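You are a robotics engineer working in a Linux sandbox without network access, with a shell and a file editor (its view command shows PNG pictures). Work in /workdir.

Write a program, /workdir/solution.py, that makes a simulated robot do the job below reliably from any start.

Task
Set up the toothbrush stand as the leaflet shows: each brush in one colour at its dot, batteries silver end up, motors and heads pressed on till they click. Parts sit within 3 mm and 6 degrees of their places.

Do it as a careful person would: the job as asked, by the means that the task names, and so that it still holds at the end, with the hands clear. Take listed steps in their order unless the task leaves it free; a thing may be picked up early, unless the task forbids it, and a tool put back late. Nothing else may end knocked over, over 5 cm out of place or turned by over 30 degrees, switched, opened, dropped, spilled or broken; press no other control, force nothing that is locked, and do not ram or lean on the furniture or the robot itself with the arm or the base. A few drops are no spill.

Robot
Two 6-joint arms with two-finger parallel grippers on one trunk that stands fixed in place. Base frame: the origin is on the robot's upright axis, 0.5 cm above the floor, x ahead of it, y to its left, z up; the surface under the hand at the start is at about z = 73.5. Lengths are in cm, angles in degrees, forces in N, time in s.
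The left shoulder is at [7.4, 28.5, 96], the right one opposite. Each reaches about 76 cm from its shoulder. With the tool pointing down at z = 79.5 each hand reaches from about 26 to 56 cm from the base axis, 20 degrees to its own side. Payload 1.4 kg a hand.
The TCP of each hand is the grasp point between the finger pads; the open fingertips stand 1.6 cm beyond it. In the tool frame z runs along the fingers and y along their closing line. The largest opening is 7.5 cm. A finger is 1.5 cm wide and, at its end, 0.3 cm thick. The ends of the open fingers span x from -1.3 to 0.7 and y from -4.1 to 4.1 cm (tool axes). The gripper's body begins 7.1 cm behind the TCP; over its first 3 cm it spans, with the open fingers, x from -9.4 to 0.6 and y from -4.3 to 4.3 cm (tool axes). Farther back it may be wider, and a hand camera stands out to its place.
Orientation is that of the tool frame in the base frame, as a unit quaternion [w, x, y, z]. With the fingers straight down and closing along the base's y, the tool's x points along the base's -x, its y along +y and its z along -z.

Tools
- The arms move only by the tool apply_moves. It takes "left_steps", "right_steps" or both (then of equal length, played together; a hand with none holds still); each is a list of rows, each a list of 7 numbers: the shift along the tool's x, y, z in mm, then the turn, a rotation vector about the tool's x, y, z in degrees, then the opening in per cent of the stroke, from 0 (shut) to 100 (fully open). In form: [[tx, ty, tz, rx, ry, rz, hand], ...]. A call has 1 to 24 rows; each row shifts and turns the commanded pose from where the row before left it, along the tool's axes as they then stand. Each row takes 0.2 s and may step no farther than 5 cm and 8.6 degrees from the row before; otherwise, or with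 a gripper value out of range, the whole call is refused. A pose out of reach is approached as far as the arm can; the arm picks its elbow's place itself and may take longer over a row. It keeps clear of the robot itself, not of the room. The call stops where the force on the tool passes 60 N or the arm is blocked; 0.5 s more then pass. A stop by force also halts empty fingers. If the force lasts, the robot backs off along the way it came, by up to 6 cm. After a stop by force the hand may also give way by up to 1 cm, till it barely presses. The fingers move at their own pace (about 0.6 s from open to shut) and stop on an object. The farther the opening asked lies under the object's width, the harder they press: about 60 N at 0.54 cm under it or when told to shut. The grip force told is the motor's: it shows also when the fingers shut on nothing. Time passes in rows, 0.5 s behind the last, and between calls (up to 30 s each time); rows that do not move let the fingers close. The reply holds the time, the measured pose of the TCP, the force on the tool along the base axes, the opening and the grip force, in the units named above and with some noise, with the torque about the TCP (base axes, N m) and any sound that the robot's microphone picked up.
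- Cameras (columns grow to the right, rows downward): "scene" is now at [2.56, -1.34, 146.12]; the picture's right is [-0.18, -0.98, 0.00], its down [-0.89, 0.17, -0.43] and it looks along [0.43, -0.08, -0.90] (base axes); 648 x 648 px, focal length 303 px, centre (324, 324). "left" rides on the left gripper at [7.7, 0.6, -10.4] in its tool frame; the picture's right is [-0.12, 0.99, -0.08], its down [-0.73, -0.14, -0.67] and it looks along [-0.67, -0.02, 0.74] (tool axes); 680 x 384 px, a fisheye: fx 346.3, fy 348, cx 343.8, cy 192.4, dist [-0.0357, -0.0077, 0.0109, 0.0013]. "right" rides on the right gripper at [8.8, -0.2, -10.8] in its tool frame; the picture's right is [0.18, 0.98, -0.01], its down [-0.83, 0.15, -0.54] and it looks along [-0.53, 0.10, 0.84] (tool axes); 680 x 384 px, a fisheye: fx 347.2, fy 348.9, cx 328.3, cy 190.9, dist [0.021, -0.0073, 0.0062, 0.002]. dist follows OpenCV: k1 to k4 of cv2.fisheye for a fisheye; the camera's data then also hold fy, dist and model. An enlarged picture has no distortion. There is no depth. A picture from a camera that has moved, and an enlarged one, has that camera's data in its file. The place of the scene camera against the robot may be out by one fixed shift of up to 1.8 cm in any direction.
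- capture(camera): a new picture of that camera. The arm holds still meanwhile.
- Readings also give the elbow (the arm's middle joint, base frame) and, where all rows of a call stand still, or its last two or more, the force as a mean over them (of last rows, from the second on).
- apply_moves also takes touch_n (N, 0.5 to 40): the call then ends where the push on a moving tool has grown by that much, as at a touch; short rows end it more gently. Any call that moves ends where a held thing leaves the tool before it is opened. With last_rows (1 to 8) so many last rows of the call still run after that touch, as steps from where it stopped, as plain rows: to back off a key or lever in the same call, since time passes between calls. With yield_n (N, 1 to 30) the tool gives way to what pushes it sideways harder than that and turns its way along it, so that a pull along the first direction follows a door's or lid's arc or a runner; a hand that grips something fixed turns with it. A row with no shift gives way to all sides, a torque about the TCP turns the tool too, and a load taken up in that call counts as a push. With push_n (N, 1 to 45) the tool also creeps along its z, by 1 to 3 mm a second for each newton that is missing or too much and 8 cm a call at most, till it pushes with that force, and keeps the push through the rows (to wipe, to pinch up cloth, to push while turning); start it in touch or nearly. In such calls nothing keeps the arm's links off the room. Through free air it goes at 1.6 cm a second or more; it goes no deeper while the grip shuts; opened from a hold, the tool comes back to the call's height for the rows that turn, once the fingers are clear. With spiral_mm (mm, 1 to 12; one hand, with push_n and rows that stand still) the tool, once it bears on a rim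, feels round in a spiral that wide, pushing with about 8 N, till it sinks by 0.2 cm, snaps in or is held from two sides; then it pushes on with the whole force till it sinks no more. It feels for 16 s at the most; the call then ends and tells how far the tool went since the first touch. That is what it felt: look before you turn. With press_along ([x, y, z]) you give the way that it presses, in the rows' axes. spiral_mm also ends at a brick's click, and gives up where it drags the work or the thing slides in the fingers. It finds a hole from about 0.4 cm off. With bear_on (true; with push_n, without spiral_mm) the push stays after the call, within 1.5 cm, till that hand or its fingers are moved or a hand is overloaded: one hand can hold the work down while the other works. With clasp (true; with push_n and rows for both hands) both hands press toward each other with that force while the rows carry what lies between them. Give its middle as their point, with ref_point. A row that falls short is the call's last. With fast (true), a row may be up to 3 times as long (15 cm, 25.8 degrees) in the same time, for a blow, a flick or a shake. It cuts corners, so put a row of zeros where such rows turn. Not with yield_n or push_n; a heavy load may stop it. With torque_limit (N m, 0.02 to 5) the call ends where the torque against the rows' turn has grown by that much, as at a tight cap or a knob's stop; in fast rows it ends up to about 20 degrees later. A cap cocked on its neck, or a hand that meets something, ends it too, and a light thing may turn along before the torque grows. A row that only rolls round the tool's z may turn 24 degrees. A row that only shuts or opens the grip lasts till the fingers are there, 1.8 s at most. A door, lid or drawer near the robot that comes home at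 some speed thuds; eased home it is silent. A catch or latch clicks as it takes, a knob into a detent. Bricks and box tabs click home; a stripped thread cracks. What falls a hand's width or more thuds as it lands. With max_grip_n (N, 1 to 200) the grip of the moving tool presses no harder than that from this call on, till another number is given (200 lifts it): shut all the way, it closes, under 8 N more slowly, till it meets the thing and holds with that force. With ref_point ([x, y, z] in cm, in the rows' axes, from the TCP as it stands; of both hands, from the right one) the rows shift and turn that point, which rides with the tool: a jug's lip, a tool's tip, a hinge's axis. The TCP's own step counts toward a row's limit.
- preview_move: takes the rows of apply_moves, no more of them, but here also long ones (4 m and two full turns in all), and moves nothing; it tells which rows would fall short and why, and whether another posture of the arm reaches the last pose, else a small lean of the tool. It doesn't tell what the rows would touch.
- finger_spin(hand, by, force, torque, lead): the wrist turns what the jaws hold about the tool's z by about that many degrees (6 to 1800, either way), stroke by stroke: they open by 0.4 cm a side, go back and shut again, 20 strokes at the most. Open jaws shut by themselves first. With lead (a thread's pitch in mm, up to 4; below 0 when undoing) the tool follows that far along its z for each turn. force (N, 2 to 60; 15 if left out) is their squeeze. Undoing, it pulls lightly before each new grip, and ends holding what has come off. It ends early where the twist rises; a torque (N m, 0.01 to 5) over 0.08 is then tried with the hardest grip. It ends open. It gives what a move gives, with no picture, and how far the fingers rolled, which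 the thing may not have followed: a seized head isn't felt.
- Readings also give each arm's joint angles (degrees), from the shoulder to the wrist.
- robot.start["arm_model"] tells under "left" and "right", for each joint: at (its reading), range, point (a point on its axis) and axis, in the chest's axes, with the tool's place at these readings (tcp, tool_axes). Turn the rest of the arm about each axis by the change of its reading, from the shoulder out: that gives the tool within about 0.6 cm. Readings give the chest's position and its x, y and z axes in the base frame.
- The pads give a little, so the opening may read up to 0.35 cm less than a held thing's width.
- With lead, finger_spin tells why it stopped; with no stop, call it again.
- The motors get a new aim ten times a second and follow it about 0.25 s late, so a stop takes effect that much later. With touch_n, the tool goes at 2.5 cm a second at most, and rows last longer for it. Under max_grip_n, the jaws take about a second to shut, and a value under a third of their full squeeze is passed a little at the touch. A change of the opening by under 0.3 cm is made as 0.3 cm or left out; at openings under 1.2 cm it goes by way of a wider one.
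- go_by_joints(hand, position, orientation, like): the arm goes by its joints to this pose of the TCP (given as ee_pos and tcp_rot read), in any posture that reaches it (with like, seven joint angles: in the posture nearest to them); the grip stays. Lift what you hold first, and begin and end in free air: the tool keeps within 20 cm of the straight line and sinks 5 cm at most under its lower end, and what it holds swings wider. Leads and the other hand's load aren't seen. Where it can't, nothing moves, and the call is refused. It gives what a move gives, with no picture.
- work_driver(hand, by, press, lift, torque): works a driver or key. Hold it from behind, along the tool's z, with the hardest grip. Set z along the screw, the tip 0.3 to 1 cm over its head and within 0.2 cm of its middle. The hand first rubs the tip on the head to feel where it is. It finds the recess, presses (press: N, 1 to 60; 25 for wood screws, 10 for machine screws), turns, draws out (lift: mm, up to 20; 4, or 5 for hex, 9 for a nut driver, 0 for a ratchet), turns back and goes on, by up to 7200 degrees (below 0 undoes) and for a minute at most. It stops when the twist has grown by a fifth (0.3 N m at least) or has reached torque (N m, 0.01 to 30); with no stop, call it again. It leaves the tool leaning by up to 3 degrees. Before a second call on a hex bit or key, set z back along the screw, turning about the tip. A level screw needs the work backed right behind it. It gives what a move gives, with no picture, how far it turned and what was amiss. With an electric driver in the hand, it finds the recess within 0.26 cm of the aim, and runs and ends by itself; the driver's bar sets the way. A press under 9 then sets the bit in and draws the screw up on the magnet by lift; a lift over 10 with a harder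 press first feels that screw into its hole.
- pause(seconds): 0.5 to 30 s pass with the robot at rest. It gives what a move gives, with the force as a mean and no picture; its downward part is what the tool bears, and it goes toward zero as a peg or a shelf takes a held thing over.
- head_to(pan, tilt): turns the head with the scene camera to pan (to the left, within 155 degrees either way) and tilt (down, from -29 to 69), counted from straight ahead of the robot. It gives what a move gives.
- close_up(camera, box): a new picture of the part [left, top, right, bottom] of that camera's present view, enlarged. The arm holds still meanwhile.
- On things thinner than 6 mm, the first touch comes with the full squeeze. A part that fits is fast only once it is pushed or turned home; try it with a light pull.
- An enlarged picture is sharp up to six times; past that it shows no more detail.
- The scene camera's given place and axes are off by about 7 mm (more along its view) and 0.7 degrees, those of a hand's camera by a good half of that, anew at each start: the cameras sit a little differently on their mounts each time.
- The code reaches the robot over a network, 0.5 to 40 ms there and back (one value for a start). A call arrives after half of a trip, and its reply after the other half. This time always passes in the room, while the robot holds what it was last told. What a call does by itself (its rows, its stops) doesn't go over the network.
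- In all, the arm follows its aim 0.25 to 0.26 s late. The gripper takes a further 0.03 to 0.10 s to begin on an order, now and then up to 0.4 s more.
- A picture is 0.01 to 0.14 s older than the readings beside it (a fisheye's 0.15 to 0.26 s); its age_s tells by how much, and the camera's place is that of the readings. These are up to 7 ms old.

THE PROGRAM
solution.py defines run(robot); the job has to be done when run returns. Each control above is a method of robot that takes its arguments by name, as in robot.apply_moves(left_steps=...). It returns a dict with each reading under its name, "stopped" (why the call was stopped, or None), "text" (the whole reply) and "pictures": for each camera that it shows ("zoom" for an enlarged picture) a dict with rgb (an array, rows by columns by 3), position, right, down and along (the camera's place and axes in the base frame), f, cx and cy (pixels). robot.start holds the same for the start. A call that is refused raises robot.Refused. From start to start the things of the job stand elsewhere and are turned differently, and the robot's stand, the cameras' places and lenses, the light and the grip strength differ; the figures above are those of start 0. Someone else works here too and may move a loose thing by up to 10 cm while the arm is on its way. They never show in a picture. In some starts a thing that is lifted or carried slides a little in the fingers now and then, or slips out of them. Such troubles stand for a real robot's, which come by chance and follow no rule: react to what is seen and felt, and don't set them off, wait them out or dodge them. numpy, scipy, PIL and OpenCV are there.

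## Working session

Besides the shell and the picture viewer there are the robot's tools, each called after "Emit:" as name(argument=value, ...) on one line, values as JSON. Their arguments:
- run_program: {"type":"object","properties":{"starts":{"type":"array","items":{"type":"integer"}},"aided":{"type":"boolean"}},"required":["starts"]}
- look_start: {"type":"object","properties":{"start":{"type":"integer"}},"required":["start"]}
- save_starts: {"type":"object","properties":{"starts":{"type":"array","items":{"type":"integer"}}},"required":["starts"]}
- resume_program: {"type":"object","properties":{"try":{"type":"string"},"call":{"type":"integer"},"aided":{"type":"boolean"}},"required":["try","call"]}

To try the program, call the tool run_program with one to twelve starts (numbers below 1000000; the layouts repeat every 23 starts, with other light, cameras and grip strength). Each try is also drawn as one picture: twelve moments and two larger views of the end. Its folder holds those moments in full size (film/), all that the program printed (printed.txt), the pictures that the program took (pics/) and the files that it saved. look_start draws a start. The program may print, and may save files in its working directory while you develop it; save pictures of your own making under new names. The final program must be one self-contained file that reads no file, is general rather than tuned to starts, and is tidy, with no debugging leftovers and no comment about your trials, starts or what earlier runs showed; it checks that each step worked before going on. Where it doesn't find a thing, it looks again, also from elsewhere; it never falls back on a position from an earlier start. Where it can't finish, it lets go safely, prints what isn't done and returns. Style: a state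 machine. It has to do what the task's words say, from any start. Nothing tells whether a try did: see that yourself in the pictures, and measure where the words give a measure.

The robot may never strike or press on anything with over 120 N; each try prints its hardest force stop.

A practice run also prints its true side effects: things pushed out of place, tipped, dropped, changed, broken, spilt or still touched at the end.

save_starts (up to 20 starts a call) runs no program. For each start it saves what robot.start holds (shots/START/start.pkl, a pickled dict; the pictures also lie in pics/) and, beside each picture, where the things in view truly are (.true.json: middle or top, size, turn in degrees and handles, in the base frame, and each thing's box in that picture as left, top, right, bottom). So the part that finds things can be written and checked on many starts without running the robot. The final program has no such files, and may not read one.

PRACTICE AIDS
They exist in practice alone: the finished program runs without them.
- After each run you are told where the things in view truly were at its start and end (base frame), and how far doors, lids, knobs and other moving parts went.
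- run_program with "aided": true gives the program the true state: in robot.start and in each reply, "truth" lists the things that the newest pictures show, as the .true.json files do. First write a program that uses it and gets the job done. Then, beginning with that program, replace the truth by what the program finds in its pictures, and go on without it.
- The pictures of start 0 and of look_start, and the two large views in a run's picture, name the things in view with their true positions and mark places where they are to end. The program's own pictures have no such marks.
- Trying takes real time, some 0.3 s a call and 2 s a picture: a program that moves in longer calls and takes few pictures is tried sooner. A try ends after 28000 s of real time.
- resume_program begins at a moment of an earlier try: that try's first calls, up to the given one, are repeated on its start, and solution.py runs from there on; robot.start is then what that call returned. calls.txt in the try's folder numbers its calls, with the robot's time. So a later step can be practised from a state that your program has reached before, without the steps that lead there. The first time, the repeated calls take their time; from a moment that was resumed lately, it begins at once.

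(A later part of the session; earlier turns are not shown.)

View /workdir/runs/033_start45/film.png

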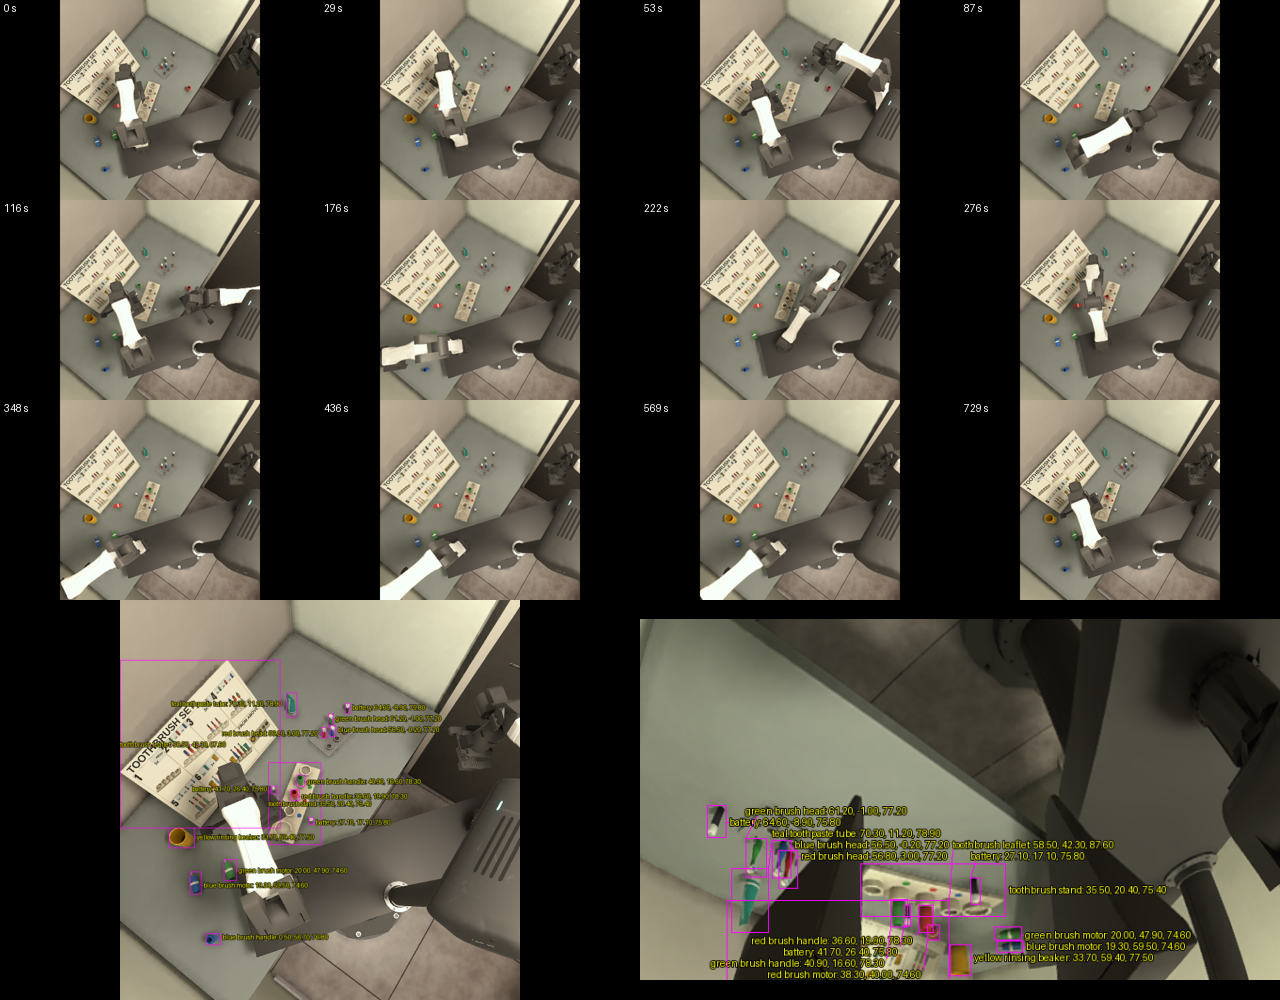

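```bash
cd /workdir && cat src/k_job.py
```

```text
# ----------------------------------------------------------------- the job

SWEEP = ((38, 9, 97, -58, 15), (40, 8, 101, -30, 22), (40, 8, 96, 60, 20), (28, 18, 101, 0, 5), (30, 30, 98, -10, 3),
         (40, 28, 98, 40, 22), (40, 28, 96, 75, 20), (40, 28, 96, 105, 20), REST)

# Where a part that met the rim is tried next: so far the way that sight is least sure, and so far across.
FEELING = ((0, 0), (0, 0), (0.1, 0), (-0.1, 0), (0.25, 0), (-0.25, 0), (0.05, 0.1), (-0.05, -0.1))
OVERSHOOT = 0.28        # the share of a small step that the play in the joints adds to it
MOST_TROUBLES = 30
MOST_LEGS = 20          # with one part
MOST_DARING = 4
HARDEST_PRESS = 54
LIGHT_GRIP = 6          # till a head is lifted; a firm one would wedge it against the holder
HAND_ROOM = 12          # no wall is closer than this to a part as it is laid out


def outlooks(arm, point, reaches, leans, asides=(0,), tilt=28):
    """True postures from which the hand's camera has the point in the open part of its view."""
    course, lean, reach, aside = (g.ravel() for g in np.meshgrid(np.arange(-180, 180, 15), leans, reaches, asides))
    R = leaning(course * DEG, lean * DEG)
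    ray = (about(1, -tilt * DEG) @ about(0, aside * DEG))[..., 2]
    T = frame(R, point - (R @ (arm.mount[:3, 3] + reach[:, None] * ray)[..., None])[..., 0])
    q, room = arm.kin.inverse(T)
    return q[(room > 6 * DEG) & (np.abs(q[:, 0]) < 100 * DEG)]


class State(Enum):
    SURVEY = auto()
    CALIBRATE = auto()
    FIND = auto()
    CHOOSE = auto()
    SEARCH = auto()
    APPROACH = auto()
    GRASP = auto()
    CARRY = auto()
    SET_DOWN = auto()
    ALIGN = auto()
    INSERT = auto()
    TURN = auto()
    PRESS = auto()
    RELEASE = auto()
    CHECK = auto()
    RECOVER = auto()
    INSPECT = auto()
    FINISH = auto()
    DONE = auto()


class Job:
    """The state machine: each state is a method that returns the next state."""

    def __init__(self, robot):
        self.robot, self.state = robot, State.SURVEY
        self.arms = [Arm(robot, side) for side in ("left", "right")]
        self.arms[0].other, self.arms[1].other = self.arms[::-1]
        self.views, self.world, self.leg = [], None, None
        self.troubles = self.inspections = 0
        self.busy = False       # whether a leg is under way
        self.lookers = []       # the working hand, and the other one while it watches

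    def run(self):
        while self.state is not State.DONE:
            trace(self)  #DBG
            try:
                self.state = getattr(self, self.state.name.lower())()
            except (Trouble, self.robot.Refused) as trouble:
                print(f"{self.state.name.lower()}: {trouble}")
                log('TROUBLE', trouble)  #DBG
                self.troubles += 1
                self.state = State.RECOVER if self.troubles < MOST_TROUBLES + 4 else State.FINISH

    # What the states share.

    def travel(self, arm, goals, space=None):
        """Takes an arm to the first of some postures that it finds a free way to. Tells whether there was one."""
        for goal in goals[:6]:
            if np.abs(goal - arm.posture).max() < 1.5 * DEG:
                return True
            path = (space or self.world.space(arm.other)).route(arm, goal)
            if path is not None:
                arm.follow(path, 0.8 if arm.held else 1.0, 3)
                arm.anchor()
                return True
        return False

    def park(self, arm, space=None):
        if not self.travel(arm, [arm.rest], space):
            self.travel(arm.other, [arm.other.rest], space)
            self.travel(arm, [arm.rest], space)

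    def hover(self, arm, T, height):
        """Takes an arm to about that height over a pose, with the elbow bent if it can."""
        goals = [self.above(arm, T, h) for h in (height, height + 3, height - 0.7, height - 1.5)]
        goals.sort(key=lambda q: -min(q[2] - arm.kin.bend, 18 * DEG))
        if not self.travel(arm, goals):
            self.park(arm.other)
            if not self.travel(arm, goals):
                self.leg.part.failures.append(T)
                raise Trouble("there is no free way for the arm")

    def above(self, arm, T, height):
        """The posture as nearly that far above a pose as the arm can rise."""
        q, room = arm.kin.inverse(raised(T, np.linspace(height, 0, 12)))
        return q[np.argmax(room > min(2.5 * DEG, room.max() - 1e-6))]

    def lower_load(self, arm):
        """Takes a held part straight down, as far as there is room."""
        if arm.held:
            q = arm.kin.inverse(raised(arm.pose, -np.arange(0, 40, 0.3)))[0]
            room = self.world.space(arm.other).clearance(arm, q, arm.opening, apply(arm.hold, arm.held.skin()))
            arm.follow(q[:1 + np.argmax(room < 0)], 0.3)

    def let_go(self, arm):
        if arm.held:
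            arm.held.state, arm.held = "loose", None
            arm.grip(arm.opening + 1.5)

    def bodies(self, but=None):
        return [self.world.stand, *self.world.standing(but), *self.world.leaflet]

    def sight(self, arm, point, size, reach, but=None):
        """Lets a hand look at a point and take its bearings from the stand, and from the parts on it but one.
        Returns the view if that showed it."""
        world, view, socket = self.world, arm.look(point, size), but.socket if but else self.leg.socket
        if socket is None:
            view.error = view.error if arm is self.leg.arm else 0.3
            return view
        mounted = [p for p in world.standing(but) if p.state != "loose"]
        others = [p for p in world.parts if p.state != "missing"]
        given = view.pose
        share = track_stand(view, world.stand, mounted, [p for p in others if p not in mounted], reach)
        pushed = arm.model(view.joints, view.slack) @ inv(view.tool) @ world.stand.pose
        moved = norm(difference(pushed, world.stand.pose) * [1, 1, 0, 0, 0, 15]) > 2.5
        if moved and share > 0.68:
            world.move_stand(pushed)
            arm.local = arm.other.local = np.eye(4)
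            raise Trouble("the stand has been moved")
        if moved or not share:
            view.pose, view.error = given, 0.3
        bases = [p for p in world.column(socket) if p is not but and p.kind is not BATTERY]
        if bases and reach < 1:
            track_base(view, bases[-1], [world.stand, *others])
        show([view], [world.stand, *mounted], others)  #DBG
        arm.relocate(view.tool)
        return view if view.error < 0.3 or reach < 1 else None

    def post_watch(self, arm, probes, screens, postures=()):
        """Sends a hand to where it sees some points from another side than the other hand, which goes through postures."""
        space, point = self.world.space(arm.other), probes.mean(0)
        for posture in postures:
            space.arm(arm.other, posture)
        T = arm.other.kin.forward(postures[0]) if postures else arm.other.pose
        q = outlooks(arm, point, (24, 32, 42, 54, 68), range(-10, 71, 16), (-25, 0, 25))
        q = q[space.clearance(arm, q, arm.gap) > 2.5]
        lines = (arm.kin.forward(q) @ arm.mount)[:, :3, 3] - point
        away, screens = np.linalg.norm(lines, axis=1), [arm.other.body(T), *screens]
        seen = np.mean([cast(screens, probe, unit(point + lines - probe))[0] > away for probe in probes], axis=0)
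        across = np.abs(np.cross(unit(lines), unit((point - (T @ arm.other.mount)[:3, 3]) * [1, 1, 0]))[:, 2])
        merit = seen ** 2 * (across + 0.2) / (1 + away / 80) - 0.03 * np.abs(q - arm.posture).sum(1)
        merit += 0.3 * bool(self.leg.pecks) * np.minimum(np.abs(q - arm.posture).sum(1), 1)
        if self.travel(arm, q[np.argsort(-merit)], space) and self.sight(arm, point - 3 * UP, 30, 1.5):
            self.lookers.append(arm)
        if len(q): i = merit.argmax(); log('watch', len(self.lookers), seen[i], across[i], away[i])  #DBG

    def widest_gap(self, arm, T, width):
        """The opening that leaves the fingers the most room, on their way down to a pose, from all things."""
        space = self.world.space(arm.other, but=self.leg.part)
        q = np.array([self.above(arm, T, h) for h in (0, 1.5, 3, HOVER)])
        gaps = np.minimum(width + np.arange(0.8, 3.3, 0.4), FULL_OPENING)
        rooms = []
        for gap in gaps:
            solids, floor = space.clearances(arm, q, gap)
            rooms.append(min((gap - width) / 2, solids.min() + 0.05 * gap, 3 * floor.min() + 0.4) + 0.01 * gap)
        return gaps[np.argmax(rooms)]

    def home_pose(self):
        return frame(self.leg.goal[:3, :3], self.world.home(self.leg.part, self.leg.socket)[:3, 3])

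    def mouth(self):
        return self.home_pose()[:3, 3] + self.leg.part.scale * self.leg.part.kind.entry * UP

    def can_press(self, T):
        return self.leg.part.kind.tight and wrist_lever(self.leg.arm, T, self.leg.goal[:3, 3]) < LONGEST_LEVER

    def watch_held(self):
        """Sees how the part sits in the fingers, together with its place if that is on the stand."""
        leg = self.leg
        arm, part = leg.arm, leg.part
        views = [self.sight(a, part.point(0.25 * part.kind.length * UP), max(part.kind.length + 4, 11), 0.3) for a in self.lookers]
        if arm.opening < 0.3 or not track_held(views, leg.pinch, self.bodies(part)):
            raise Trouble(f"the {part} isn't in the fingers as it should be")
        spread = np.linalg.inv(sum(trust(view, part.pose[:3, 3]) for view in views))
        leg.unsure = np.r_[np.linalg.eigh(spread[:2, :2])[1][:, 1], 0]

    def try_anew(self, state):
        self.leg.pecks += 1
        if self.leg.pecks == len(FEELING):
            raise Trouble(f"the {self.leg.part} doesn't go in")
        return state

    def judge(self, part, spin):
        """Sets and returns the state of a part at its place by what the hands see; it may be turned by spin."""
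        world, kind, home = self.world, part.kind, self.world.home(part, part.socket)
        views = [self.sight(arm, apply(home, 0.4 * kind.length * UP), kind.length + 9, 0.6, part) for arm in self.lookers]
        share = track_placed(views, part, home, self.bodies(part))
        off = world.off_home(part)
        askew = norm(off[3:5]) > 7 * DEG or off[2] > kind.tight + 0.6
        if (part.clicked or part.state == "home") and (share < 0.6 or askew and part.clicked):
            part.state, part.pose = "home", home
        elif share < 0.5:
            raise part.lost()
        elif askew:
            part.state, part.socket = "loose", None
        elif abs(off[5]) > spin or kind.tight and not part.clicked and (part.presses < 2 or off[2] > 0.15):
            part.state = "placed"
        else:
            part.state, part.pose = "home", home
        return part.state

    def plan(self, part):
        """The next leg for a part, or None."""
        if part.state == "missing" or part.legs >= MOST_LEGS or self.troubles >= MOST_TROUBLES:
            return None
        planner = Planner(self.world, part, self.arms, self.leg)
        return planner.amend() if part.state == "placed" else planner.homeward()

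    def clear_way(self, part):
        """A leg that takes away a neighbour which keeps the hands from a part, or None."""
        loose = [p for p in self.world.standing(part) if p.state == "loose"] if part.state == "loose" else []
        for neighbour in sorted(loose, key=lambda p: norm(p.middle - part.middle))[:3]:
            neighbour.state = "missing"
            helps = self.plan(part)
            neighbour.state = "loose"
            leg = helps and Planner(self.world, neighbour, self.arms, self.leg).aside(part.middle)
            if leg:
                return leg
        return None

    def count_parts(self, views):
        world = self.world
        wanted = [p for p in world.parts if p.state == "missing"]
        census(views, wanted, world.standing(), world.stand, world.leaflet, [arm.kin.base for arm in self.arms])
        world.holder += [p.middle for p in wanted if p.kind is HEAD and p.state == "loose" and p.upright]

    # The states.

    def survey(self):
        """Each hand in turn photographs its half of the table from a safe height."""
        self.views = []
        for arm in self.arms:
            arm.follow([arm.rest])
            arm.anchor()
        for arm in self.arms:
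            for spot in SWEEP:
                arm.follow([arm.side_posture(*spot)], still=3)
                self.views.append(arm.look())
            fix_mount(arm, self.views[-len(SWEEP):])
        return State.CALIBRATE

    def calibrate(self):
        """Finds the stand, and learns from views of it how far each arm is from where it reads."""
        stand = max((find_stand(v) for v in self.views), key=lambda found: found[0])[1]
        if stand is None:
            raise Trouble("the stand isn't to be seen")
        calibration = Calibration(self.arms, stand)
        for reach in (45, 20):
            calibration.sightings.clear()
            for view in self.views:
                view.remodel()
                calibration.add(view, reach)
            calibration.solve()
        for arm in self.arms:
            space = Space(TABLE + 15, arm.other)
            space.box(frame(p=[63, 0, TABLE]), (22, 200, 30))
            for y in (-60, 60):
                space.box(frame(p=[30, y, TABLE]), (100, 20, 80))
            q = outlooks(arm, stand.point(3 * UP), (26, 32, 38, 46, 56), range(-20, 56, 12), (-25, 0, 25))
            q = q[space.clearance(arm, q, FULL_OPENING) > 2.5]
            for _ in range(3):
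                used = [s[1] for s in calibration.sightings if s[0] is arm] + [arm.joints]
                novelty = np.linalg.norm((q[:, None] - used) * [2, 1.5, 1, 1, 1, 0.6], axis=2).min(1)
                with contextlib.suppress(Trouble):
                    if self.travel(arm, q[np.argsort(-novelty)], space):
                        calibration.add(arm.look(stand.point(3 * UP), 36), 30)
            self.park(arm, space)
        calibration.solve()
        self.world = World(stand)
        return State.FIND

    def find(self):
        """Finds the leaflet and the parts in the pictures of the survey."""
        world = self.world
        for view in self.views:
            view.remodel()
        world.leaflet = find_leaflet(self.views, world.stand)
        self.count_parts(self.views)
        marks = np.array([*(p.middle for p in world.standing()), *world.stand.point(corners(30, 9.5, 0))])
        world.marks = marks[:, :2]
        world.widen(marks, HAND_ROOM)
        for arm in self.arms:
            sweep, radii = arm.balls(np.array([arm.side_posture(*spot) for spot in SWEEP]), FULL_OPENING)
            for centres in sweep:
                world.widen(centres, radii + FAR)
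        checkpoint(self, True)  #DBG
        self.views = []
        return State.CHOOSE

    def choose(self):
        """Plans the next leg, in the leaflet's order."""
        self.busy, parts = False, self.world.parts
        held = next((p for p in parts if p.state == "held"), None)
< truncated lines 314-329 >
..., map(self.clear_way, todo))), None)
        if not leg and any(p.state == "missing" and p.sought < 3 for p in todo):
            return State.SEARCH
        if not leg:
            self.world.daring += 1
            return State.CHOOSE if self.world.daring <= MOST_DARING else State.FINISH
        self.leg, self.busy = leg, True
        leg.part.legs += 1
        log('leg', leg.part, leg.arm.side, 'cost', leg.cost, 'g', math.atan2(-leg.grasp[2, 0], -leg.grasp[2, 2]) / DEG, leg.pinch[2], 'skew', leg.skew, leg.socket, leg.goal[:3, 3])  #DBG
        return State.CARRY if held else State.APPROACH

    def search(self):
        """Looks for the missing things: where they were last seen, and then all over the table."""
        world, views, chance = self.world, [], np.random.default_rng(self.troubles)
        missing = [p for p in world.parts if p.state == "missing"]
        last = [world.stand.pose[:2, 3]] * 2 * world.stand_lost + [p.middle[:2] for p in missing if p.pose is not None]
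        grid = [np.array(spot) + chance.uniform(-5, 5, 2) for spot in itertools.product((20, 42, 64), range(-50, 51, 25))]
        grid.sort(key=lambda spot: min(norm(spot - p) for p in last or [world.stand.pose[:2, 3]]))
        for part in missing:
            part.sought += 1
        for spot in 2 * last + grid:
            arm, point = self.arms[int(spot[1] < 0)], np.r_[spot, world.table]
            arm = arm.other if arm.held else arm
            self.park(arm.other)
            space = world.space(arm.other)
            q = outlooks(arm, point, (30, 36, 44, 54), range(-20, 45, 12), (-20, 0, 20), 32)
            solids, floor = space.clearances(arm, q, FULL_OPENING)
            lines = (arm.kin.forward(q) @ arm.mount)[:, :3, 3] - point
            novelty = np.linalg.norm(lines[:, None] + point - [point, *(v.eye for v in views)], axis=2).min(1)
            merit = (np.minimum(novelty, 18) + 15 * unit(lines)[:, 2] - 0.3 * np.linalg.norm(lines, axis=1)
                     + chance.uniform(0, 2 * max([p.sought for p in missing] + [1]), len(q)))
            order = [i for i in np.argsort(-merit) if solids[i] > 2.5 and floor[i] > TALLEST + 1]
            if self.travel(arm, q[order], space):
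                arm.grip(FULL_OPENING)
                arm.local = np.eye(4)
                views.append(arm.look())
                if world.stand_lost:
                    world.refind_stand(views[-1])
                if len(views) > 1:
                    self.count_parts(views)
            if not world.stand_lost and all(p.state != "missing" for p in missing):
                break
        world.stand_lost = False
        return State.CHOOSE

    def approach(self):
        """Takes the hand over the part, and sees that it is still there."""
        leg = self.leg
        arm, part, before = leg.arm, leg.part, leg.part.pose
        self.park(arm.other)
        self.lookers = [arm]
        if part.state == "loose":
            arm.local = np.eye(4)
        arm.gap = self.widest_gap(arm, leg.start, leg.span)
        self.hover(arm, leg.start, HOVER + 2)
        if part.state == "placed":
            self.sight(arm, part.pose[:3, 3], 24, 1.0)
            if part.clicked and self.judge(part, 3.5 * DEG) != "placed":
                return State.CHOOSE
        elif not track_loose(arm.look(part.middle, part.kind.length + 6), part, self.bodies(part)):
            raise part.lost()
        moved = difference(part.pose, before)
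        return State.CHOOSE if norm(moved[:3]) > 1.2 or norm(moved[3:]) > 12 * DEG else State.GRASP

    def grasp(self):
        """Lowers the open fingers around the part, centres them by sight and shuts them."""
        leg = self.leg
        arm, part = leg.arm, leg.part
        grip = apply(leg.grasp, leg.pinch)
        arm.gap = self.widest_gap(arm, leg.start, leg.span)
        arm.follow([self.above(arm, leg.start, h) for h in (HOVER, 3.5, 2, 0.7)], 0.35, 3)
        for attempt in range(4):
            arm.poise(leg.pinch, apply(part.pose, grip), 0.12)
            arm.dip(leg.pinch, apply(part.pose, grip), 0.25)
            if part.state == "placed":
                self.sight(arm, part.middle, part.kind.length + 4, 0.4)
            elif not track_loose(arm.look(part.middle, part.kind.length + 4), part, self.bodies(part), 0.9):
                raise part.lost()
            miss = apply(inv(arm.pose) @ part.pose, grip) - leg.pinch
            log('grasp miss', miss, 'gap', arm.gap)  #DBG
            if np.abs(miss).max() < 0.28 + 0.05 * attempt:
                break
        else:
            raise Trouble(f"the fingers don't get around the {part}")
        arm.poise(leg.pinch, apply(part.pose, grip), 0.1)
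        arm.grip(leg.span + 0.6)
        arm.grip(0, LIGHT_GRIP if part.kind is HEAD else part.kind.squeeze)
        log('closed', arm.opening, leg.width, arm.reply[arm.side + '_grip_force'])  #DBG
        if not max(leg.width - 0.7, 0.15) < arm.opening < leg.width + 0.35:
            raise Trouble(f"the fingers didn't get the {part}")
        planned, seen = inv(leg.grasp), inv(arm.pose) @ part.pose
        R = turn_onto(planned[:3, 2], seen[:3, 2] * [1, 0, 1]) @ planned[:3, :3]
        arm.held, arm.hold = part, frame(R, apply(seen, grip) * [1, 0, 1] - R @ grip)
        arm.heard -= CLICKS
        if part.state == "loose":
            part.state = "held"
            arm.follow([self.above(arm, arm.pose, h) for h in (1.5, 3)], 0.5, 0)
        if part.kind is HEAD:
            arm.grip(0, part.kind.squeeze)
            log('squeezed', arm.opening, arm.reply[arm.side + '_grip_force'])  #DBG
        return State.CARRY if part.state == "held" else State.TURN

    def carry(self):
        """Takes the part over its place, and sees how it sits in the fingers."""
        leg = self.leg
        arm, part, before = leg.arm, leg.part, leg.arm.hold
        self.lookers = [arm]
        self.hover(arm, leg.goal @ inv(arm.hold), 3.0 if leg.socket is None else part.kind.entry - part.kind.drop + 3.0)
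        if leg.socket is None:
            arm.local = arm.other.local = np.eye(4)
        elif not self.sight(arm, leg.goal[:3, 3], 30, 1.2):
            self.world.stand_lost = True
            raise Trouble("the stand isn't where it was")
        postures = [self.above(arm, leg.goal @ inv(arm.hold), height) for height in (0, HOVER + 3)]
        if leg.socket is not None and self.can_press(leg.goal @ inv(arm.hold)):
            postures += [postures[0] + force * arm.give(postures[0], leg.goal[:3, 3]) for force in (30, 60)]
        point = leg.goal[:3, 3] + 3 * UP if leg.socket is None else self.mouth()
        self.post_watch(arm.other, point + corners(1.2, 1.2, 1.6) + 0.1 * UP,
                        [b for b in self.bodies() if b not in self.world.column(leg.socket)], postures)
        self.watch_held()
        slip = difference(arm.hold, before)
        fold = arm.joints_for(frame(leg.goal[:3, :3], point) @ inv(arm.hold))[2] - arm.kin.bend
        if norm(slip[3:]) > 8 * DEG or norm(slip[:3]) > 0.15 and fold < 16 * DEG and leg.socket is not None:
            return State.CHOOSE
        return State.SET_DOWN if leg.socket is None else State.ALIGN

    def set_down(self):
        arm = self.leg.arm
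        arm.line(shifted(self.leg.goal, 1.5 * UP) @ inv(arm.hold), 0.5, 0)
        arm.line(shifted(self.leg.goal, -0.8 * UP) @ inv(arm.hold), 0.15)
        log('set down', difference(arm.held.pose, self.leg.goal) / np.repeat([1, DEG], 3))  #DBG
        return State.RELEASE

    def align(self):
        """Poises the part's foot just over the mouth of its place, by sight."""
        leg = self.leg
        arm, mouth = leg.arm, self.mouth()
        q = arm.kin.inverse(frame(leg.goal[:3, :3], mouth) @ inv(arm.hold))[0]
        q[1] += 0.8 / arm.kin.jacobian(q, mouth)[2, 1]
        arm.line(arm.kin.forward(q), 0.25, 3)
        away = leg.unsure * np.sign(leg.unsure @ [1, 0.1, 0])
        feel = np.dot(FEELING[leg.pecks], [away, np.cross(UP, away)])
        miss = np.zeros(2)
        for attempt in range(5):
            if leg.part.pose[2, 3] < mouth[2] + 0.3:
                arm.dip(arm.hold[:3, 3], mouth + 0.7 * UP, 0.3)
            arm.poise(arm.hold[:3, 3], mouth + feel + np.r_[OVERSHOOT * miss, 0], 0.04)
            self.watch_held()
            miss = arm.landing(arm.hold[:3, 3], mouth + feel)[1]
            log('poised', miss, leg.part.pose[2, 3] - mouth[2], 'tilt', leg.part.axis[:2] / DEG)  #DBG
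            if norm(miss) < 0.055 + 0.015 * attempt:
                break
        return State.INSERT if norm(miss) < 0.3 else self.try_anew(State.CARRY)

    def insert(self):
        """Lowers the part into its place, or lifts it again if it meets the rim."""
        leg = self.leg
        arm, part, kind = leg.arm, leg.part, leg.part.kind
        for _ in range(3):
            free = arm.dip(arm.hold[:3, 3], self.mouth() - min(0.7, kind.entry - kind.tight + 0.15) * UP, 0.25)
            self.watch_held()
            off = part.pose[:3, 3] - self.mouth()
            log('seen at', off, free)  #DBG
            if off[2] < -0.22 or not free:
                break
        if off[2] > -0.22 or norm(off[:2]) > 0.5:
            arm.dip(arm.hold[:3, 3], self.mouth() + 0.7 * UP, 0.3)
            return self.try_anew(State.CARRY if leg.pecks % 3 == 1 or norm(off[:2]) > 0.5 else State.ALIGN)
        end = shifted(self.home_pose(), (part.scale * kind.drop or kind.tight - 0.45) * UP)
        if part.pose[2, 3] > end[2, 3] + (0.2 if free else 0.7):
            arm.line(end @ inv(arm.hold), 0.15)
        log('sunk', part.pose[:3, 3] - self.home_pose()[:3, 3], 'tilt', part.axis[:2] / DEG, arm.force)  #DBG
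        return State.PRESS if self.can_press(arm.pose) else State.RELEASE

    def turn(self):
        """Turns a part that is at its place until it faces as the leaflet shows."""
        arm, part = self.leg.arm, self.leg.part
        for _ in range(3 if part.kind.period else 0):
            self.watch_held()
            spin = self.world.off_home(part)[5]
            log('spin', spin / DEG)  #DBG
            if abs(spin) < 2 * DEG:
                break
            arm.line(nudged(part.pose, np.r_[0, 0, 0, -spin * UP]) @ inv(arm.hold), 0.3, 3)
        return State.PRESS if part.kind.tight and not part.clicked else State.RELEASE

    def press(self):
        """Presses the part straight down, harder and harder, till it clicks."""
        arm, part = self.leg.arm, self.leg.part
        part.state, part.socket, per_newton = "placed", self.leg.socket, arm.give(arm.posture, part.pose[:3, 3])
        rest, start = arm.joints + arm.lead(per_newton) * [0, 1, 1, 0, 0, 0], part.pose
        for force in range(4, HARDEST_PRESS + 12, 4):
            arm.play([rest + f * per_newton for f in (force - 2, force)], 1)
            gone = part.pose[:3, 3] - start[:3, 3]
            log('press', force, difference(part.pose, start) / np.repeat([1, DEG], 3), arm.force, arm.opening)  #DBG
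            if arm.heard_click or arm.force[2] > HARDEST_PRESS - 2 or norm(gone) > part.kind.tight + 1.5 + 0.03 * force:
                break
        part.presses += 1
        return State.RELEASE

    def release(self):
        """Eases the arm, opens the fingers and lifts them clear."""
        leg = self.leg
        arm, part, strain = leg.arm, leg.part, leg.arm.strain
        part.clicked, arm.held = part.clicked or arm.heard_click, None
        part.state, part.socket = "loose" if leg.socket is None else "placed", leg.socket
        for share in (0.25, 0) if np.abs(strain).max() > 4 * DEG else (0,):
            arm.play([arm.joints + s * arm.strain for s in np.linspace(1, share, 5)[1:]], 1)
        if leg.socket is None:
            arm.grip(leg.width + 0.4)   # a part that wobbles comes to rest between the fingers
        arm.grip(self.widest_gap(arm, arm.pose, leg.width))
        arm.follow([self.above(arm, arm.pose, h) for h in np.linspace(1, HOVER + 1, 5)], 0.4, 3)
        return State.CHECK

    def check(self):
        """Sees where the part has come to rest."""
        leg = self.leg
        arm, part = leg.arm, leg.part
        if leg.socket is None:
            part.pose = shifted(leg.goal, (part.pose - leg.goal)[:3, 3] * [1, 1, 0])
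            if not track_loose(arm.look(part.middle, part.kind.length + 6), part, self.bodies(part)):
                raise part.lost()
            return State.CHOOSE
        self.judge(part, 3.5 * DEG)
        if part.state == "loose" or part.state == "placed" and (part.presses or not part.kind.tight):
            raise Trouble(f"the {part} isn't home yet")
        self.world.daring = 0
        return State.CHOOSE

    def recover(self):
        """Frees the hands after a trouble, and notes what was being tried."""
        for arm in self.arms:
            if arm.adrift:
                arm.anchor()
        if self.world is None:
            return State.SURVEY if self.troubles < 5 else State.FINISH
        if self.busy:
            leg = self.leg
            arm, part = leg.arm, leg.part
            part.failures.append(arm.pose)
            arm.play([], 5)
            dropped = arm.held and arm.opening < 0.15 + 0.3 * leg.width
            over_place = leg.socket is not None and norm((part.pose - leg.goal)[:2, 3]) < 2
            if arm.held and (part.state == "placed" or dropped and over_place):
                return State.RELEASE
            if dropped:
                part.lost()
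            if part.state != "held" and (arm.held or not arm.gap):
                arm.held = None
                arm.grip(arm.opening + 1.5)
            arm.follow([self.above(arm, arm.pose, h) for h in (1.5, 3, HOVER)], 0.4)
            arm.anchor()
        return State.CHOOSE

    def inspect(self):
        """Looks once more at the parts on top, since work on one may have upset its neighbour."""
        parts = [p for p in self.world.parts if p.kind in (HEAD, TUBE, BEAKER)]
        self.inspections, self.lookers = self.inspections + 1, []
        self.park(self.leg.arm)
        for arm in (self.leg.arm.other, self.leg.arm):
            self.post_watch(arm, np.array([p.point((p.kind.length + 0.3) * UP) for p in parts]), self.bodies())
        for part in parts if self.lookers else ():
            self.judge(part, 4.5 * DEG)
        return State.FINISH if self.inspections > 2 or all(p.state == "home" for p in parts) else State.CHOOSE

    def finish(self):
        """Lets go of anything that is still held, takes the hands away and reports."""
        for step, arm in itertools.product((self.lower_load, self.let_go, self.park), self.arms if self.world else ()):
            with contextlib.suppress(Trouble, self.robot.Refused):
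                step(arm)
        left = [str(p) for p in self.world.parts if p.state != "home"] if self.world else ["everything"]
        print("Not done: " + ", ".join(left) if left else "The stand is set up.")
        return State.DONE


def run(robot):
    return debug_run(robot)  #DBG
    Job(robot).run()
```

```bash
cd /workdir && cat src/d_arm.py
```

```text
# -------------------------------------------------------------------- arms

FULL_OPENING = 7.5
CLICKS = {"click", "snap"}
REST = (26, 32, 97, -80, 15)    # x, y, z, course and lean of the left hand; the right one mirrors it
STIFFNESS = np.array([80, 80, 80, 12, 10, 10]) * 100.0    # N cm per radian
FRICTION = np.array([0.55, 1.0, 0.7, 0.6, 0.75, 0.65]) * DEG
# The errors of an arm, six to a row: joint offsets, sag, play, the tool's seat, the arm's footing.
ERROR_MEAN = np.ravel([[0, 0.28, -0.18, 0.5, 0, 0], [0.03, 0.08, 0.27, 0.56, 0.09, 0.07],
                       [-0.18, -0.06, -0.02, -0.06, -0.09, -0.06], [0.1, 0, 0, 0, 0, 0], [0, 0, 0, 0, -1, 0]])
ERROR_SIZE = np.ravel([[0.4, 0.3, 0.45, 2.2, 2.0, 2.5], [0.03, 0.1, 0.15, 0.3, 0.07, 0.06],
                       [0.03] * 6, [0.06, 0.06, 0.08, 0.2, 0.2, 0.2], [0.45, 0.35, 0.2, 0.35, 0.35, 0.05]])


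class Trouble(Exception):
    """A step didn't go as it should."""


class Arm:
    """One arm with its gripper and camera. Poses are true ones unless they are called read or aimed."""

    def __init__(self, robot, side):
        self.robot, self.side, self.reply = robot, side, robot.start
        self.outward = 1 if side == "left" else -1
        self.kin = Kinematics(robot.start["arm_model"][side], np.array(robot.start["chest position"]))
        self.ends = self.kin.low.copy(), self.kin.high.copy()
        self.reading = self.aim = self.kin.read(robot.start, side)
        self.lens = robot.start["pictures"][side]
        self.mount = inv(self.reading) @ camera_pose(self.lens)
        self.mount_fix = np.eye(4)
        self.set_errors(ERROR_MEAN)
        self.lag = np.array([-FRICTION, FRICTION])
        self.breakaway = np.full((2, 6), 1.2 * DEG)
        self.slack = np.zeros(6)
        self.gap = FULL_OPENING
        self.held = self.hold = self.other = None
        self.heard, self.adrift = set(), True
        self.rest = self.side_posture(*REST)

    def side_posture(self, x, y, z, course, lean):
        return self.kin.inverse(frame(leaning(self.outward * course * DEG, lean * DEG), [x, self.outward * y, z]))[0]

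    # The motors' readings against the truth.

    def error_terms(self, q, slack):
        """What each joint error adds to each joint, for read joints (..., 6) and the way that they last turned."""
        shoulder, elbow, pitch, wrist = self.kin.chain(q)
        hand = (self.kin.forward(q) @ [-4.4, 0, -9, 1])[..., :3]
        plane = about(2, q[..., 0]) @ about(1, q[..., 1:4].sum(-1))
        masses = [((shoulder + elbow) / 2, 1.3), ((elbow + pitch) / 2, 1.0), ((pitch + 3 * wrist) / 4, 0.85), (hand, 0.7)]
        terms = np.zeros(q.shape + (18,))
        terms[..., :6] = np.eye(6)
        for i, at in enumerate((shoulder, elbow, pitch, wrist)):
            moment = sum(0.098 * m * np.cross(UP, p - at) for p, m in masses[i:])
            terms[..., i + 1, 6 + i] = (moment * plane[..., 0 if i == 3 else 1]).sum(-1)
        terms[..., 3, 10], terms[..., 4, 11] = np.tanh(terms[..., 3, 8] / 0.08), np.tanh(terms[..., 4, 9] / 0.08)
        terms[..., 12:] = np.eye(6) * slack
        return terms * DEG

    def model(self, q, slack):
        return self.footing @ self.kin.forward(q + self.error_terms(q, slack) @ self.errors[:18]) @ self.seat

    def joints_for(self, T):
        """The joints that are read when the tool truly is at T."""
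        true = q = self.kin.inverse(inv(self.footing) @ T @ inv(self.seat @ self.local))[0]
        for _ in range(3):
            q = true - self.error_terms(q, self.slack) @ self.errors[:18]
        return q

    def set_errors(self, errors):
        self.errors, self.local = errors, np.eye(4)
        self.seat = frame(rot(errors[21:24] * DEG), errors[18:21])
        self.footing = frame(rot(errors[27:] * DEG), self.kin.base + errors[24:27]) @ frame(p=-self.kin.base)
        offset = self.error_terms(self.joints, 0.0) @ errors[:18]
        self.kin.low, self.kin.high = self.ends[0] + np.maximum(offset, 0), self.ends[1] + np.minimum(offset, 0)

    def relocate(self, pose):
        """Takes a pose that was seen as the tool's true one, and reckons on from there."""
        self.local = inv(self.model(self.joints, self.slack)) @ pose
        if self.held:
            self.held.pose = pose @ self.hold

    @property
    def joints(self):
        return self.kin.inverse(self.reading)[0]

    @property
    def strain(self):
        return self.kin.inverse(self.aim)[0] - self.joints

    @property
    def pose(self):
        return self.model(self.joints, self.slack) @ self.local

    @property
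    def posture(self):
        return self.kin.inverse(self.pose)[0]

    @property
    def opening(self):
        return self.reply[self.side + "_opening"]

    @property
    def heard_click(self):
        return bool(self.heard & CLICKS)

    @property
    def force(self):
        return np.array(self.reply.get(self.side + "_mean force", self.reply[self.side + "_wrist_force"]))

    # Moves.

    def note(self, reply):
        """Takes in a move's reply. Where the robot cut the move short, its aim is no longer the one that was sent."""
        self.reply, self.reading = reply, self.kin.read(reply, self.side)
        self.heard.update(re.findall(r"\w+", " ".join(re.findall(r"^heard:(.*)", reply["text"], re.M))))
        if self.held:
            self.held.pose = self.pose @ self.hold
        if reply["stopped"]:
            for arm in (self, self.other):
                arm.reading = arm.aim = arm.kin.read(reply, arm.side)
                arm.adrift = True
            raise Trouble(reply["stopped"])
        pressed = -self.kin.jacobian(self.joints)[:3].T @ self.force / STIFFNESS * (self.force[2] > 8)
        pressed = np.clip(self.strain, np.minimum(pressed, 0), np.maximum(pressed, 0))
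        astray = (np.abs(self.strain - pressed) > np.radians([5, 6, 7, 7, 7, 7]) + 0.006 * max(self.force[2], 0)).any()
        if "out of reach" in reply["text"] or astray:
            log('astray', self.strain / DEG, pressed / DEG, self.force)  #DBG
            self.aim, self.adrift = self.kin.forward(self.joints + pressed), True
            raise Trouble("the arm fell short")

    def play(self, aims, still=2, **options):
        """Aims the motors at each set of joints in turn, a row apiece, and then rests for some rows."""
        rows, aim, hand = [], self.aim, 100 * self.gap / FULL_OPENING
        for q in aims:
            goal = self.kin.forward(np.clip(q, self.ends[0] + [0, 0, 2 * DEG, 0, 0, 0], self.ends[1]))
            d = difference(goal, aim)
            for left in range(max(1, math.ceil(max(norm(d[:3]) / 4.9, norm(d[3:]) / (8.5 * DEG)))), 0, -1):
                step = inv(aim) @ between(aim, goal, 1 / left)
                rows.append([*(step[:3, 3] * 10), *(rotvec(step[:3, :3]) / DEG), hand])
                aim = aim @ step
            aim = goal
        rows += [[0, 0, 0, 0, 0, 0, hand]] * still
        for i in range(0, len(rows), 24):
            for row in np.array(rows[i:i + 24]):
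                self.aim = self.aim @ frame(rot(row[3:6] * DEG), row[:3] / 10)
            steps = {self.side + "_steps": np.array(rows[i:i + 24], float).tolist()}
            self.note(self.robot.apply_moves(**steps, **options))

    def give(self, q, point):
        """How far the aim has to run ahead of each joint, for each newton that a point of the tool presses down with."""
        return -self.kin.jacobian(q, point)[2] / STIFFNESS

    def lead(self, way):
        """How far the aim has to run ahead of joints that turn this way, to overcome their friction."""
        return np.where(way > 0, self.lag[1], self.lag[0])

    def learn_lag(self, travel):
        """Takes the lag of the joints that have just come far enough to show it."""
        for j in np.flatnonzero(np.abs(travel) > 1.2 * DEG):
            lag = self.lag[int(travel[j] > 0)]
            lag[j] += 0.4 * (np.clip(self.strain[j], *sorted(np.sign(travel[j]) * FRICTION[j] * np.array([-0.3, 2.2]))) - lag[j])

    def follow(self, postures, pace=1.0, still=2, **options):
        """Goes through true postures, easing in and out, with the aim running ahead of the friction."""
        bends = np.vstack([self.joints, self.joints_for(self.kin.forward(np.array(postures)))])
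        path = np.vstack([np.linspace(a, b, 8) for a, b in zip(bends, bends[1:])])
        T = self.kin.forward(path)
        shift = np.linalg.norm(np.diff(T[:, :3, 3], axis=0), axis=1)
        turn = np.linalg.norm(np.diff(T[:, :3, :3], axis=0), axis=(1, 2)) / math.sqrt(2)
        effort = np.r_[0, np.cumsum(np.maximum(shift / 3.5, turn / (7 * DEG)) / pace + 1e-9)]
        count = math.ceil(effort[-1] + 2.4)
        speed = np.minimum(np.minimum(np.arange(1, count + 1) / 2.5, np.arange(count, 0, -1) / 4.5), 1)
        ticks = np.r_[0, np.cumsum(speed)] / speed.sum() * effort[-1]
        q = np.stack([np.interp(ticks, effort, path[:, j]) for j in range(6)], 1)
        q[1:] = self.kin.bent(q[1:], (7 + 9 * pace ** 2) * DEG)
        aims, ahead, run = [], self.strain, np.zeros(6)
        for before, after in zip(q, q[1:]):
            step = after - before
            run = np.where(step * run < 0, step, run + step)
            ahead = np.where(np.abs(run) > 0.08 * DEG, self.lead(run), ahead)
            aims.append(after + ahead)
        self.slack = np.where(np.abs(run) > 0.3 * DEG, np.sign(run), self.slack)
        self.play(aims, still, **options)
        if still > 2:
            self.learn_lag(run)

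    def line(self, T, pace=1.0, still=2, **options):
        start = self.pose
        count = math.ceil(norm(T[:3, 3] - start[:3, 3]) / 1.5 + 1e-6)
        poses = np.array([between(start, T, (i + 1) / count) for i in range(count)])
        self.follow(self.kin.inverse(poses)[0], pace, still, **options)

    def pulse(self, steps):
        """Turns joints by small steps. A joint that is eased along sticks and jumps; a short pulse moves it finely."""
        start, ways = self.joints, ((steps > 0).astype(int), range(6))
        rest = start + self.lag.mean(0)
        kick = np.sign(steps) * (self.breakaway[ways] + np.minimum(np.abs(steps), 0.6 * DEG))
        self.play([rest + steps + kick, rest + steps], 0)
        got = self.joints - start
        short = np.clip(np.sign(steps) * (steps - got), -0.3 * DEG, 0.3 * DEG)
        self.breakaway[ways] = np.clip(self.breakaway[ways] + 0.8 * short, 0.3 * DEG, 2.8 * DEG)
        self.slack = np.where(np.abs(got) > 0.15 * DEG, np.sign(got), self.slack)
        if not steps[2] and 0.25 * DEG < abs(got[2]):       # the elbow has crept, so its aim is off centre
            self.lag[:, 2] -= np.sign(got[2]) * 0.25 * DEG

    def landing(self, point, target):
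        """For a point of the tool that a turn of the shoulder takes to the target's height: that turn,
        by how much the point then misses the target, and how each joint moves its landing place."""
        at = apply(self.pose, point)
        J = self.kin.jacobian(self.posture, at)[:3]
        turn = (target[2] - at[2]) / J[2, 1]
        return turn, (at + turn * J[:, 1] - target)[:2], J[:2] - np.outer(J[:2, 1], J[2] / J[2, 1])

    def poise(self, point, target, within):
        """Trims the arm until the shoulder alone would take a point of the tool onto the target."""
        for attempt in range(8):
            _, miss, effect = self.landing(point, target)
            if norm(miss) < within and (attempt or np.abs(self.strain - self.lag.mean(0)).max() < 0.5 * DEG):
                break
            used, steps = [3 if norm(effect[:, 3]) > 8 else 2, 4], np.zeros(6)
            steps[used] = np.clip(np.linalg.lstsq(effect[:, used], -miss, rcond=0.05)[0], -1.2 * DEG, 1.2 * DEG)
            self.pulse(steps * (np.abs(steps) * np.linalg.norm(effect, axis=0) > 0.5 * within))
        log('poise', attempt, used if attempt else '', self.landing(point, target)[1], apply(self.pose, point)[2] - target[2], 'fold', (self.joints[2] - self.kin.bend) / DEG)  #DBG

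    def dip(self, point, target, within=0.2):
        """Takes a point of the tool to the target's height by the shoulder alone, which makes for a true arc.
        Tells whether it got there."""
        def short():
            return abs(apply(self.pose, point)[2] - target[2])

        for _ in range(4):
            if short() < within:
                break
            turn, shoulder = np.clip(self.landing(point, target)[0], -6 * DEG, 6 * DEG), np.eye(6)[1]
            lead = max(self.lead(turn)[1], self.strain[1], key=lambda ahead: ahead * turn)
            start, before = self.joints, short()
            rest = start + np.where(shoulder, lead, self.lag.mean(0))
            self.slack = np.where(shoulder, np.sign(turn), self.slack)
            self.play([rest + s * turn * shoulder for s in np.linspace(0, 1, 2 + int(abs(turn) / (0.5 * DEG)))], 1)
            log('dipped', apply(self.pose, point) - target, self.strain[1] / DEG, (self.joints - start)[1:4] / DEG)  #DBG
            if abs(self.joints[1] - start[1]) > 0.25 * DEG and abs(short() - before) < 0.05:
                break   # the point bears on something, and the wrist gives way
        return short() < within

    def grip(self, gap, squeeze=None):
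        """Opens or shuts the fingers to a gap in cm."""
        self.gap = float(np.clip(gap, 0, FULL_OPENING))
        q = self.joints  #DBG
        self.play([], 2, **({} if squeeze is None else {"max_grip_n": squeeze}))
        if np.abs(self.joints - q).max() > 0.1 * DEG: log('creep', gap, (self.joints - q) / DEG, self.strain / DEG)  #DBG

    def anchor(self):
        """Gives the robot the aim outright, so that the rows from here on start from a known pose."""
        if self.kin.angles(self.reply, self.side)[2] < self.kin.bend:   # the elbow has gone over to the wrong side
            self.aim = self.kin.forward(self.kin.bent(self.joints, 26 * DEG))
        x, y, z, w = Rotation.from_matrix(self.aim[:3, :3]).as_quat().tolist()
        try:
            self.note(self.robot.go_by_joints(hand=self.side, position=self.aim[:3, 3].tolist(), orientation=[w, x, y, z],
                                              like=self.kin.as_read(self.kin.inverse(self.aim)[0])))
            self.adrift = False
        except self.robot.Refused:
            log('anchor refused')  #DBG
            self.adrift = True

    # Pictures.

    def look(self, point=None, size=14.0):
        """The camera's whole view, or an enlarged one that spans size (cm) around a point."""
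        if point is None:
            picture = self.robot.capture(camera=self.side)["pictures"][self.side]
            self.reading = camera_pose(picture) @ inv(self.mount)
        else:
            whole = View(self.lens, self.pose @ self.mount_fix @ self.mount)
            half = int(np.clip(size / 2 / whole.pixel_size(point), 56, whole.size.min() / 2))
            u, v = np.clip(whole.project(point), half, whole.size - half).astype(int).tolist()
            box = [u - half, v - half, u + half, v + half]
            picture = self.robot.close_up(camera=self.side, box=box)["pictures"]["zoom"]
        snap(self, picture)  #DBG
        return HandView(picture, self, point)

    def body(self, pose=None):
        """The arm as a camera sees it."""
        pose = self.pose if pose is None else pose
        q = self.kin.inverse(pose)[0]
        shoulder, elbow, pitch, wrist = self.kin.chain(q)
        ends = [(self.kin.base - 5 * UP, shoulder, 6), (shoulder, elbow, 5), (elbow, pitch, 5),
                (pitch, apply(pose, [-4.4, 0, -12]), 4), (wrist, self.yaw_motor(q), 4.2)]
        links = [rod(apply(inv(pose), a), apply(inv(pose), b), r) for a, b, r in ends]
        return Body(finger_shapes(self.opening) + palm_shapes(self.opening) + links, pose)

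    def yaw_motor(self, q):
        return self.kin.chain(q)[3] - 6.0 * (about(2, q[..., 0]) @ about(1, q[..., 1:4].sum(-1)))[..., 0]

    def balls(self, q, opening, load=None):
        """Centres (n, m, 3) and radii (m) of balls that fill the arm in true postures q, with a load's points."""
        hand = np.vstack([hand_balls(opening), np.r_[self.mount[:3, 3] + [0.5, 0, -0.9], 2.1]])
        if load is not None:
            hand = np.vstack([hand, np.c_[load, np.zeros(len(load))]])
        shoulder, elbow, pitch, _ = self.kin.chain(q)
        links = [self.yaw_motor(q), (shoulder + 2 * elbow) / 3] + [elbow + s * (pitch - elbow) for s in np.linspace(0, 1, 5)]
        centres = np.concatenate([apply_each(self.kin.forward(q), hand[:, :3]), np.stack(links, 1)], 1)
        return centres, np.r_[hand[:, 3], np.full(len(links), 4.3)]


class HandView(View):
    """A picture from a hand, with the state of the arm that took it."""

    def __init__(self, picture, arm, focus=None):
        self.arm, self.joints, self.slack, self.own, self.focus = arm, arm.joints, arm.slack, arm.body(), focus
        self.mount = inv(arm.reading) @ camera_pose(picture)
        super().__init__(picture, arm.pose @ self.in_tool)
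        self.robot = [*TRUNK, arm.other.body()]
        self.error = 0.04      # how well (cm) it is placed against the spot on the stand that it looks at
        self.n = DBG['n']  #DBG

    @property
    def in_tool(self):
        return self.arm.mount_fix @ self.mount

    @property
    def tool(self):
        return self.pose @ inv(self.in_tool)

    @property
    def screens(self):
        self.own.pose = self.tool
        return [self.own, *self.robot]

    def remodel(self):
        self.pose = self.arm.model(self.joints, self.slack) @ self.in_tool
```

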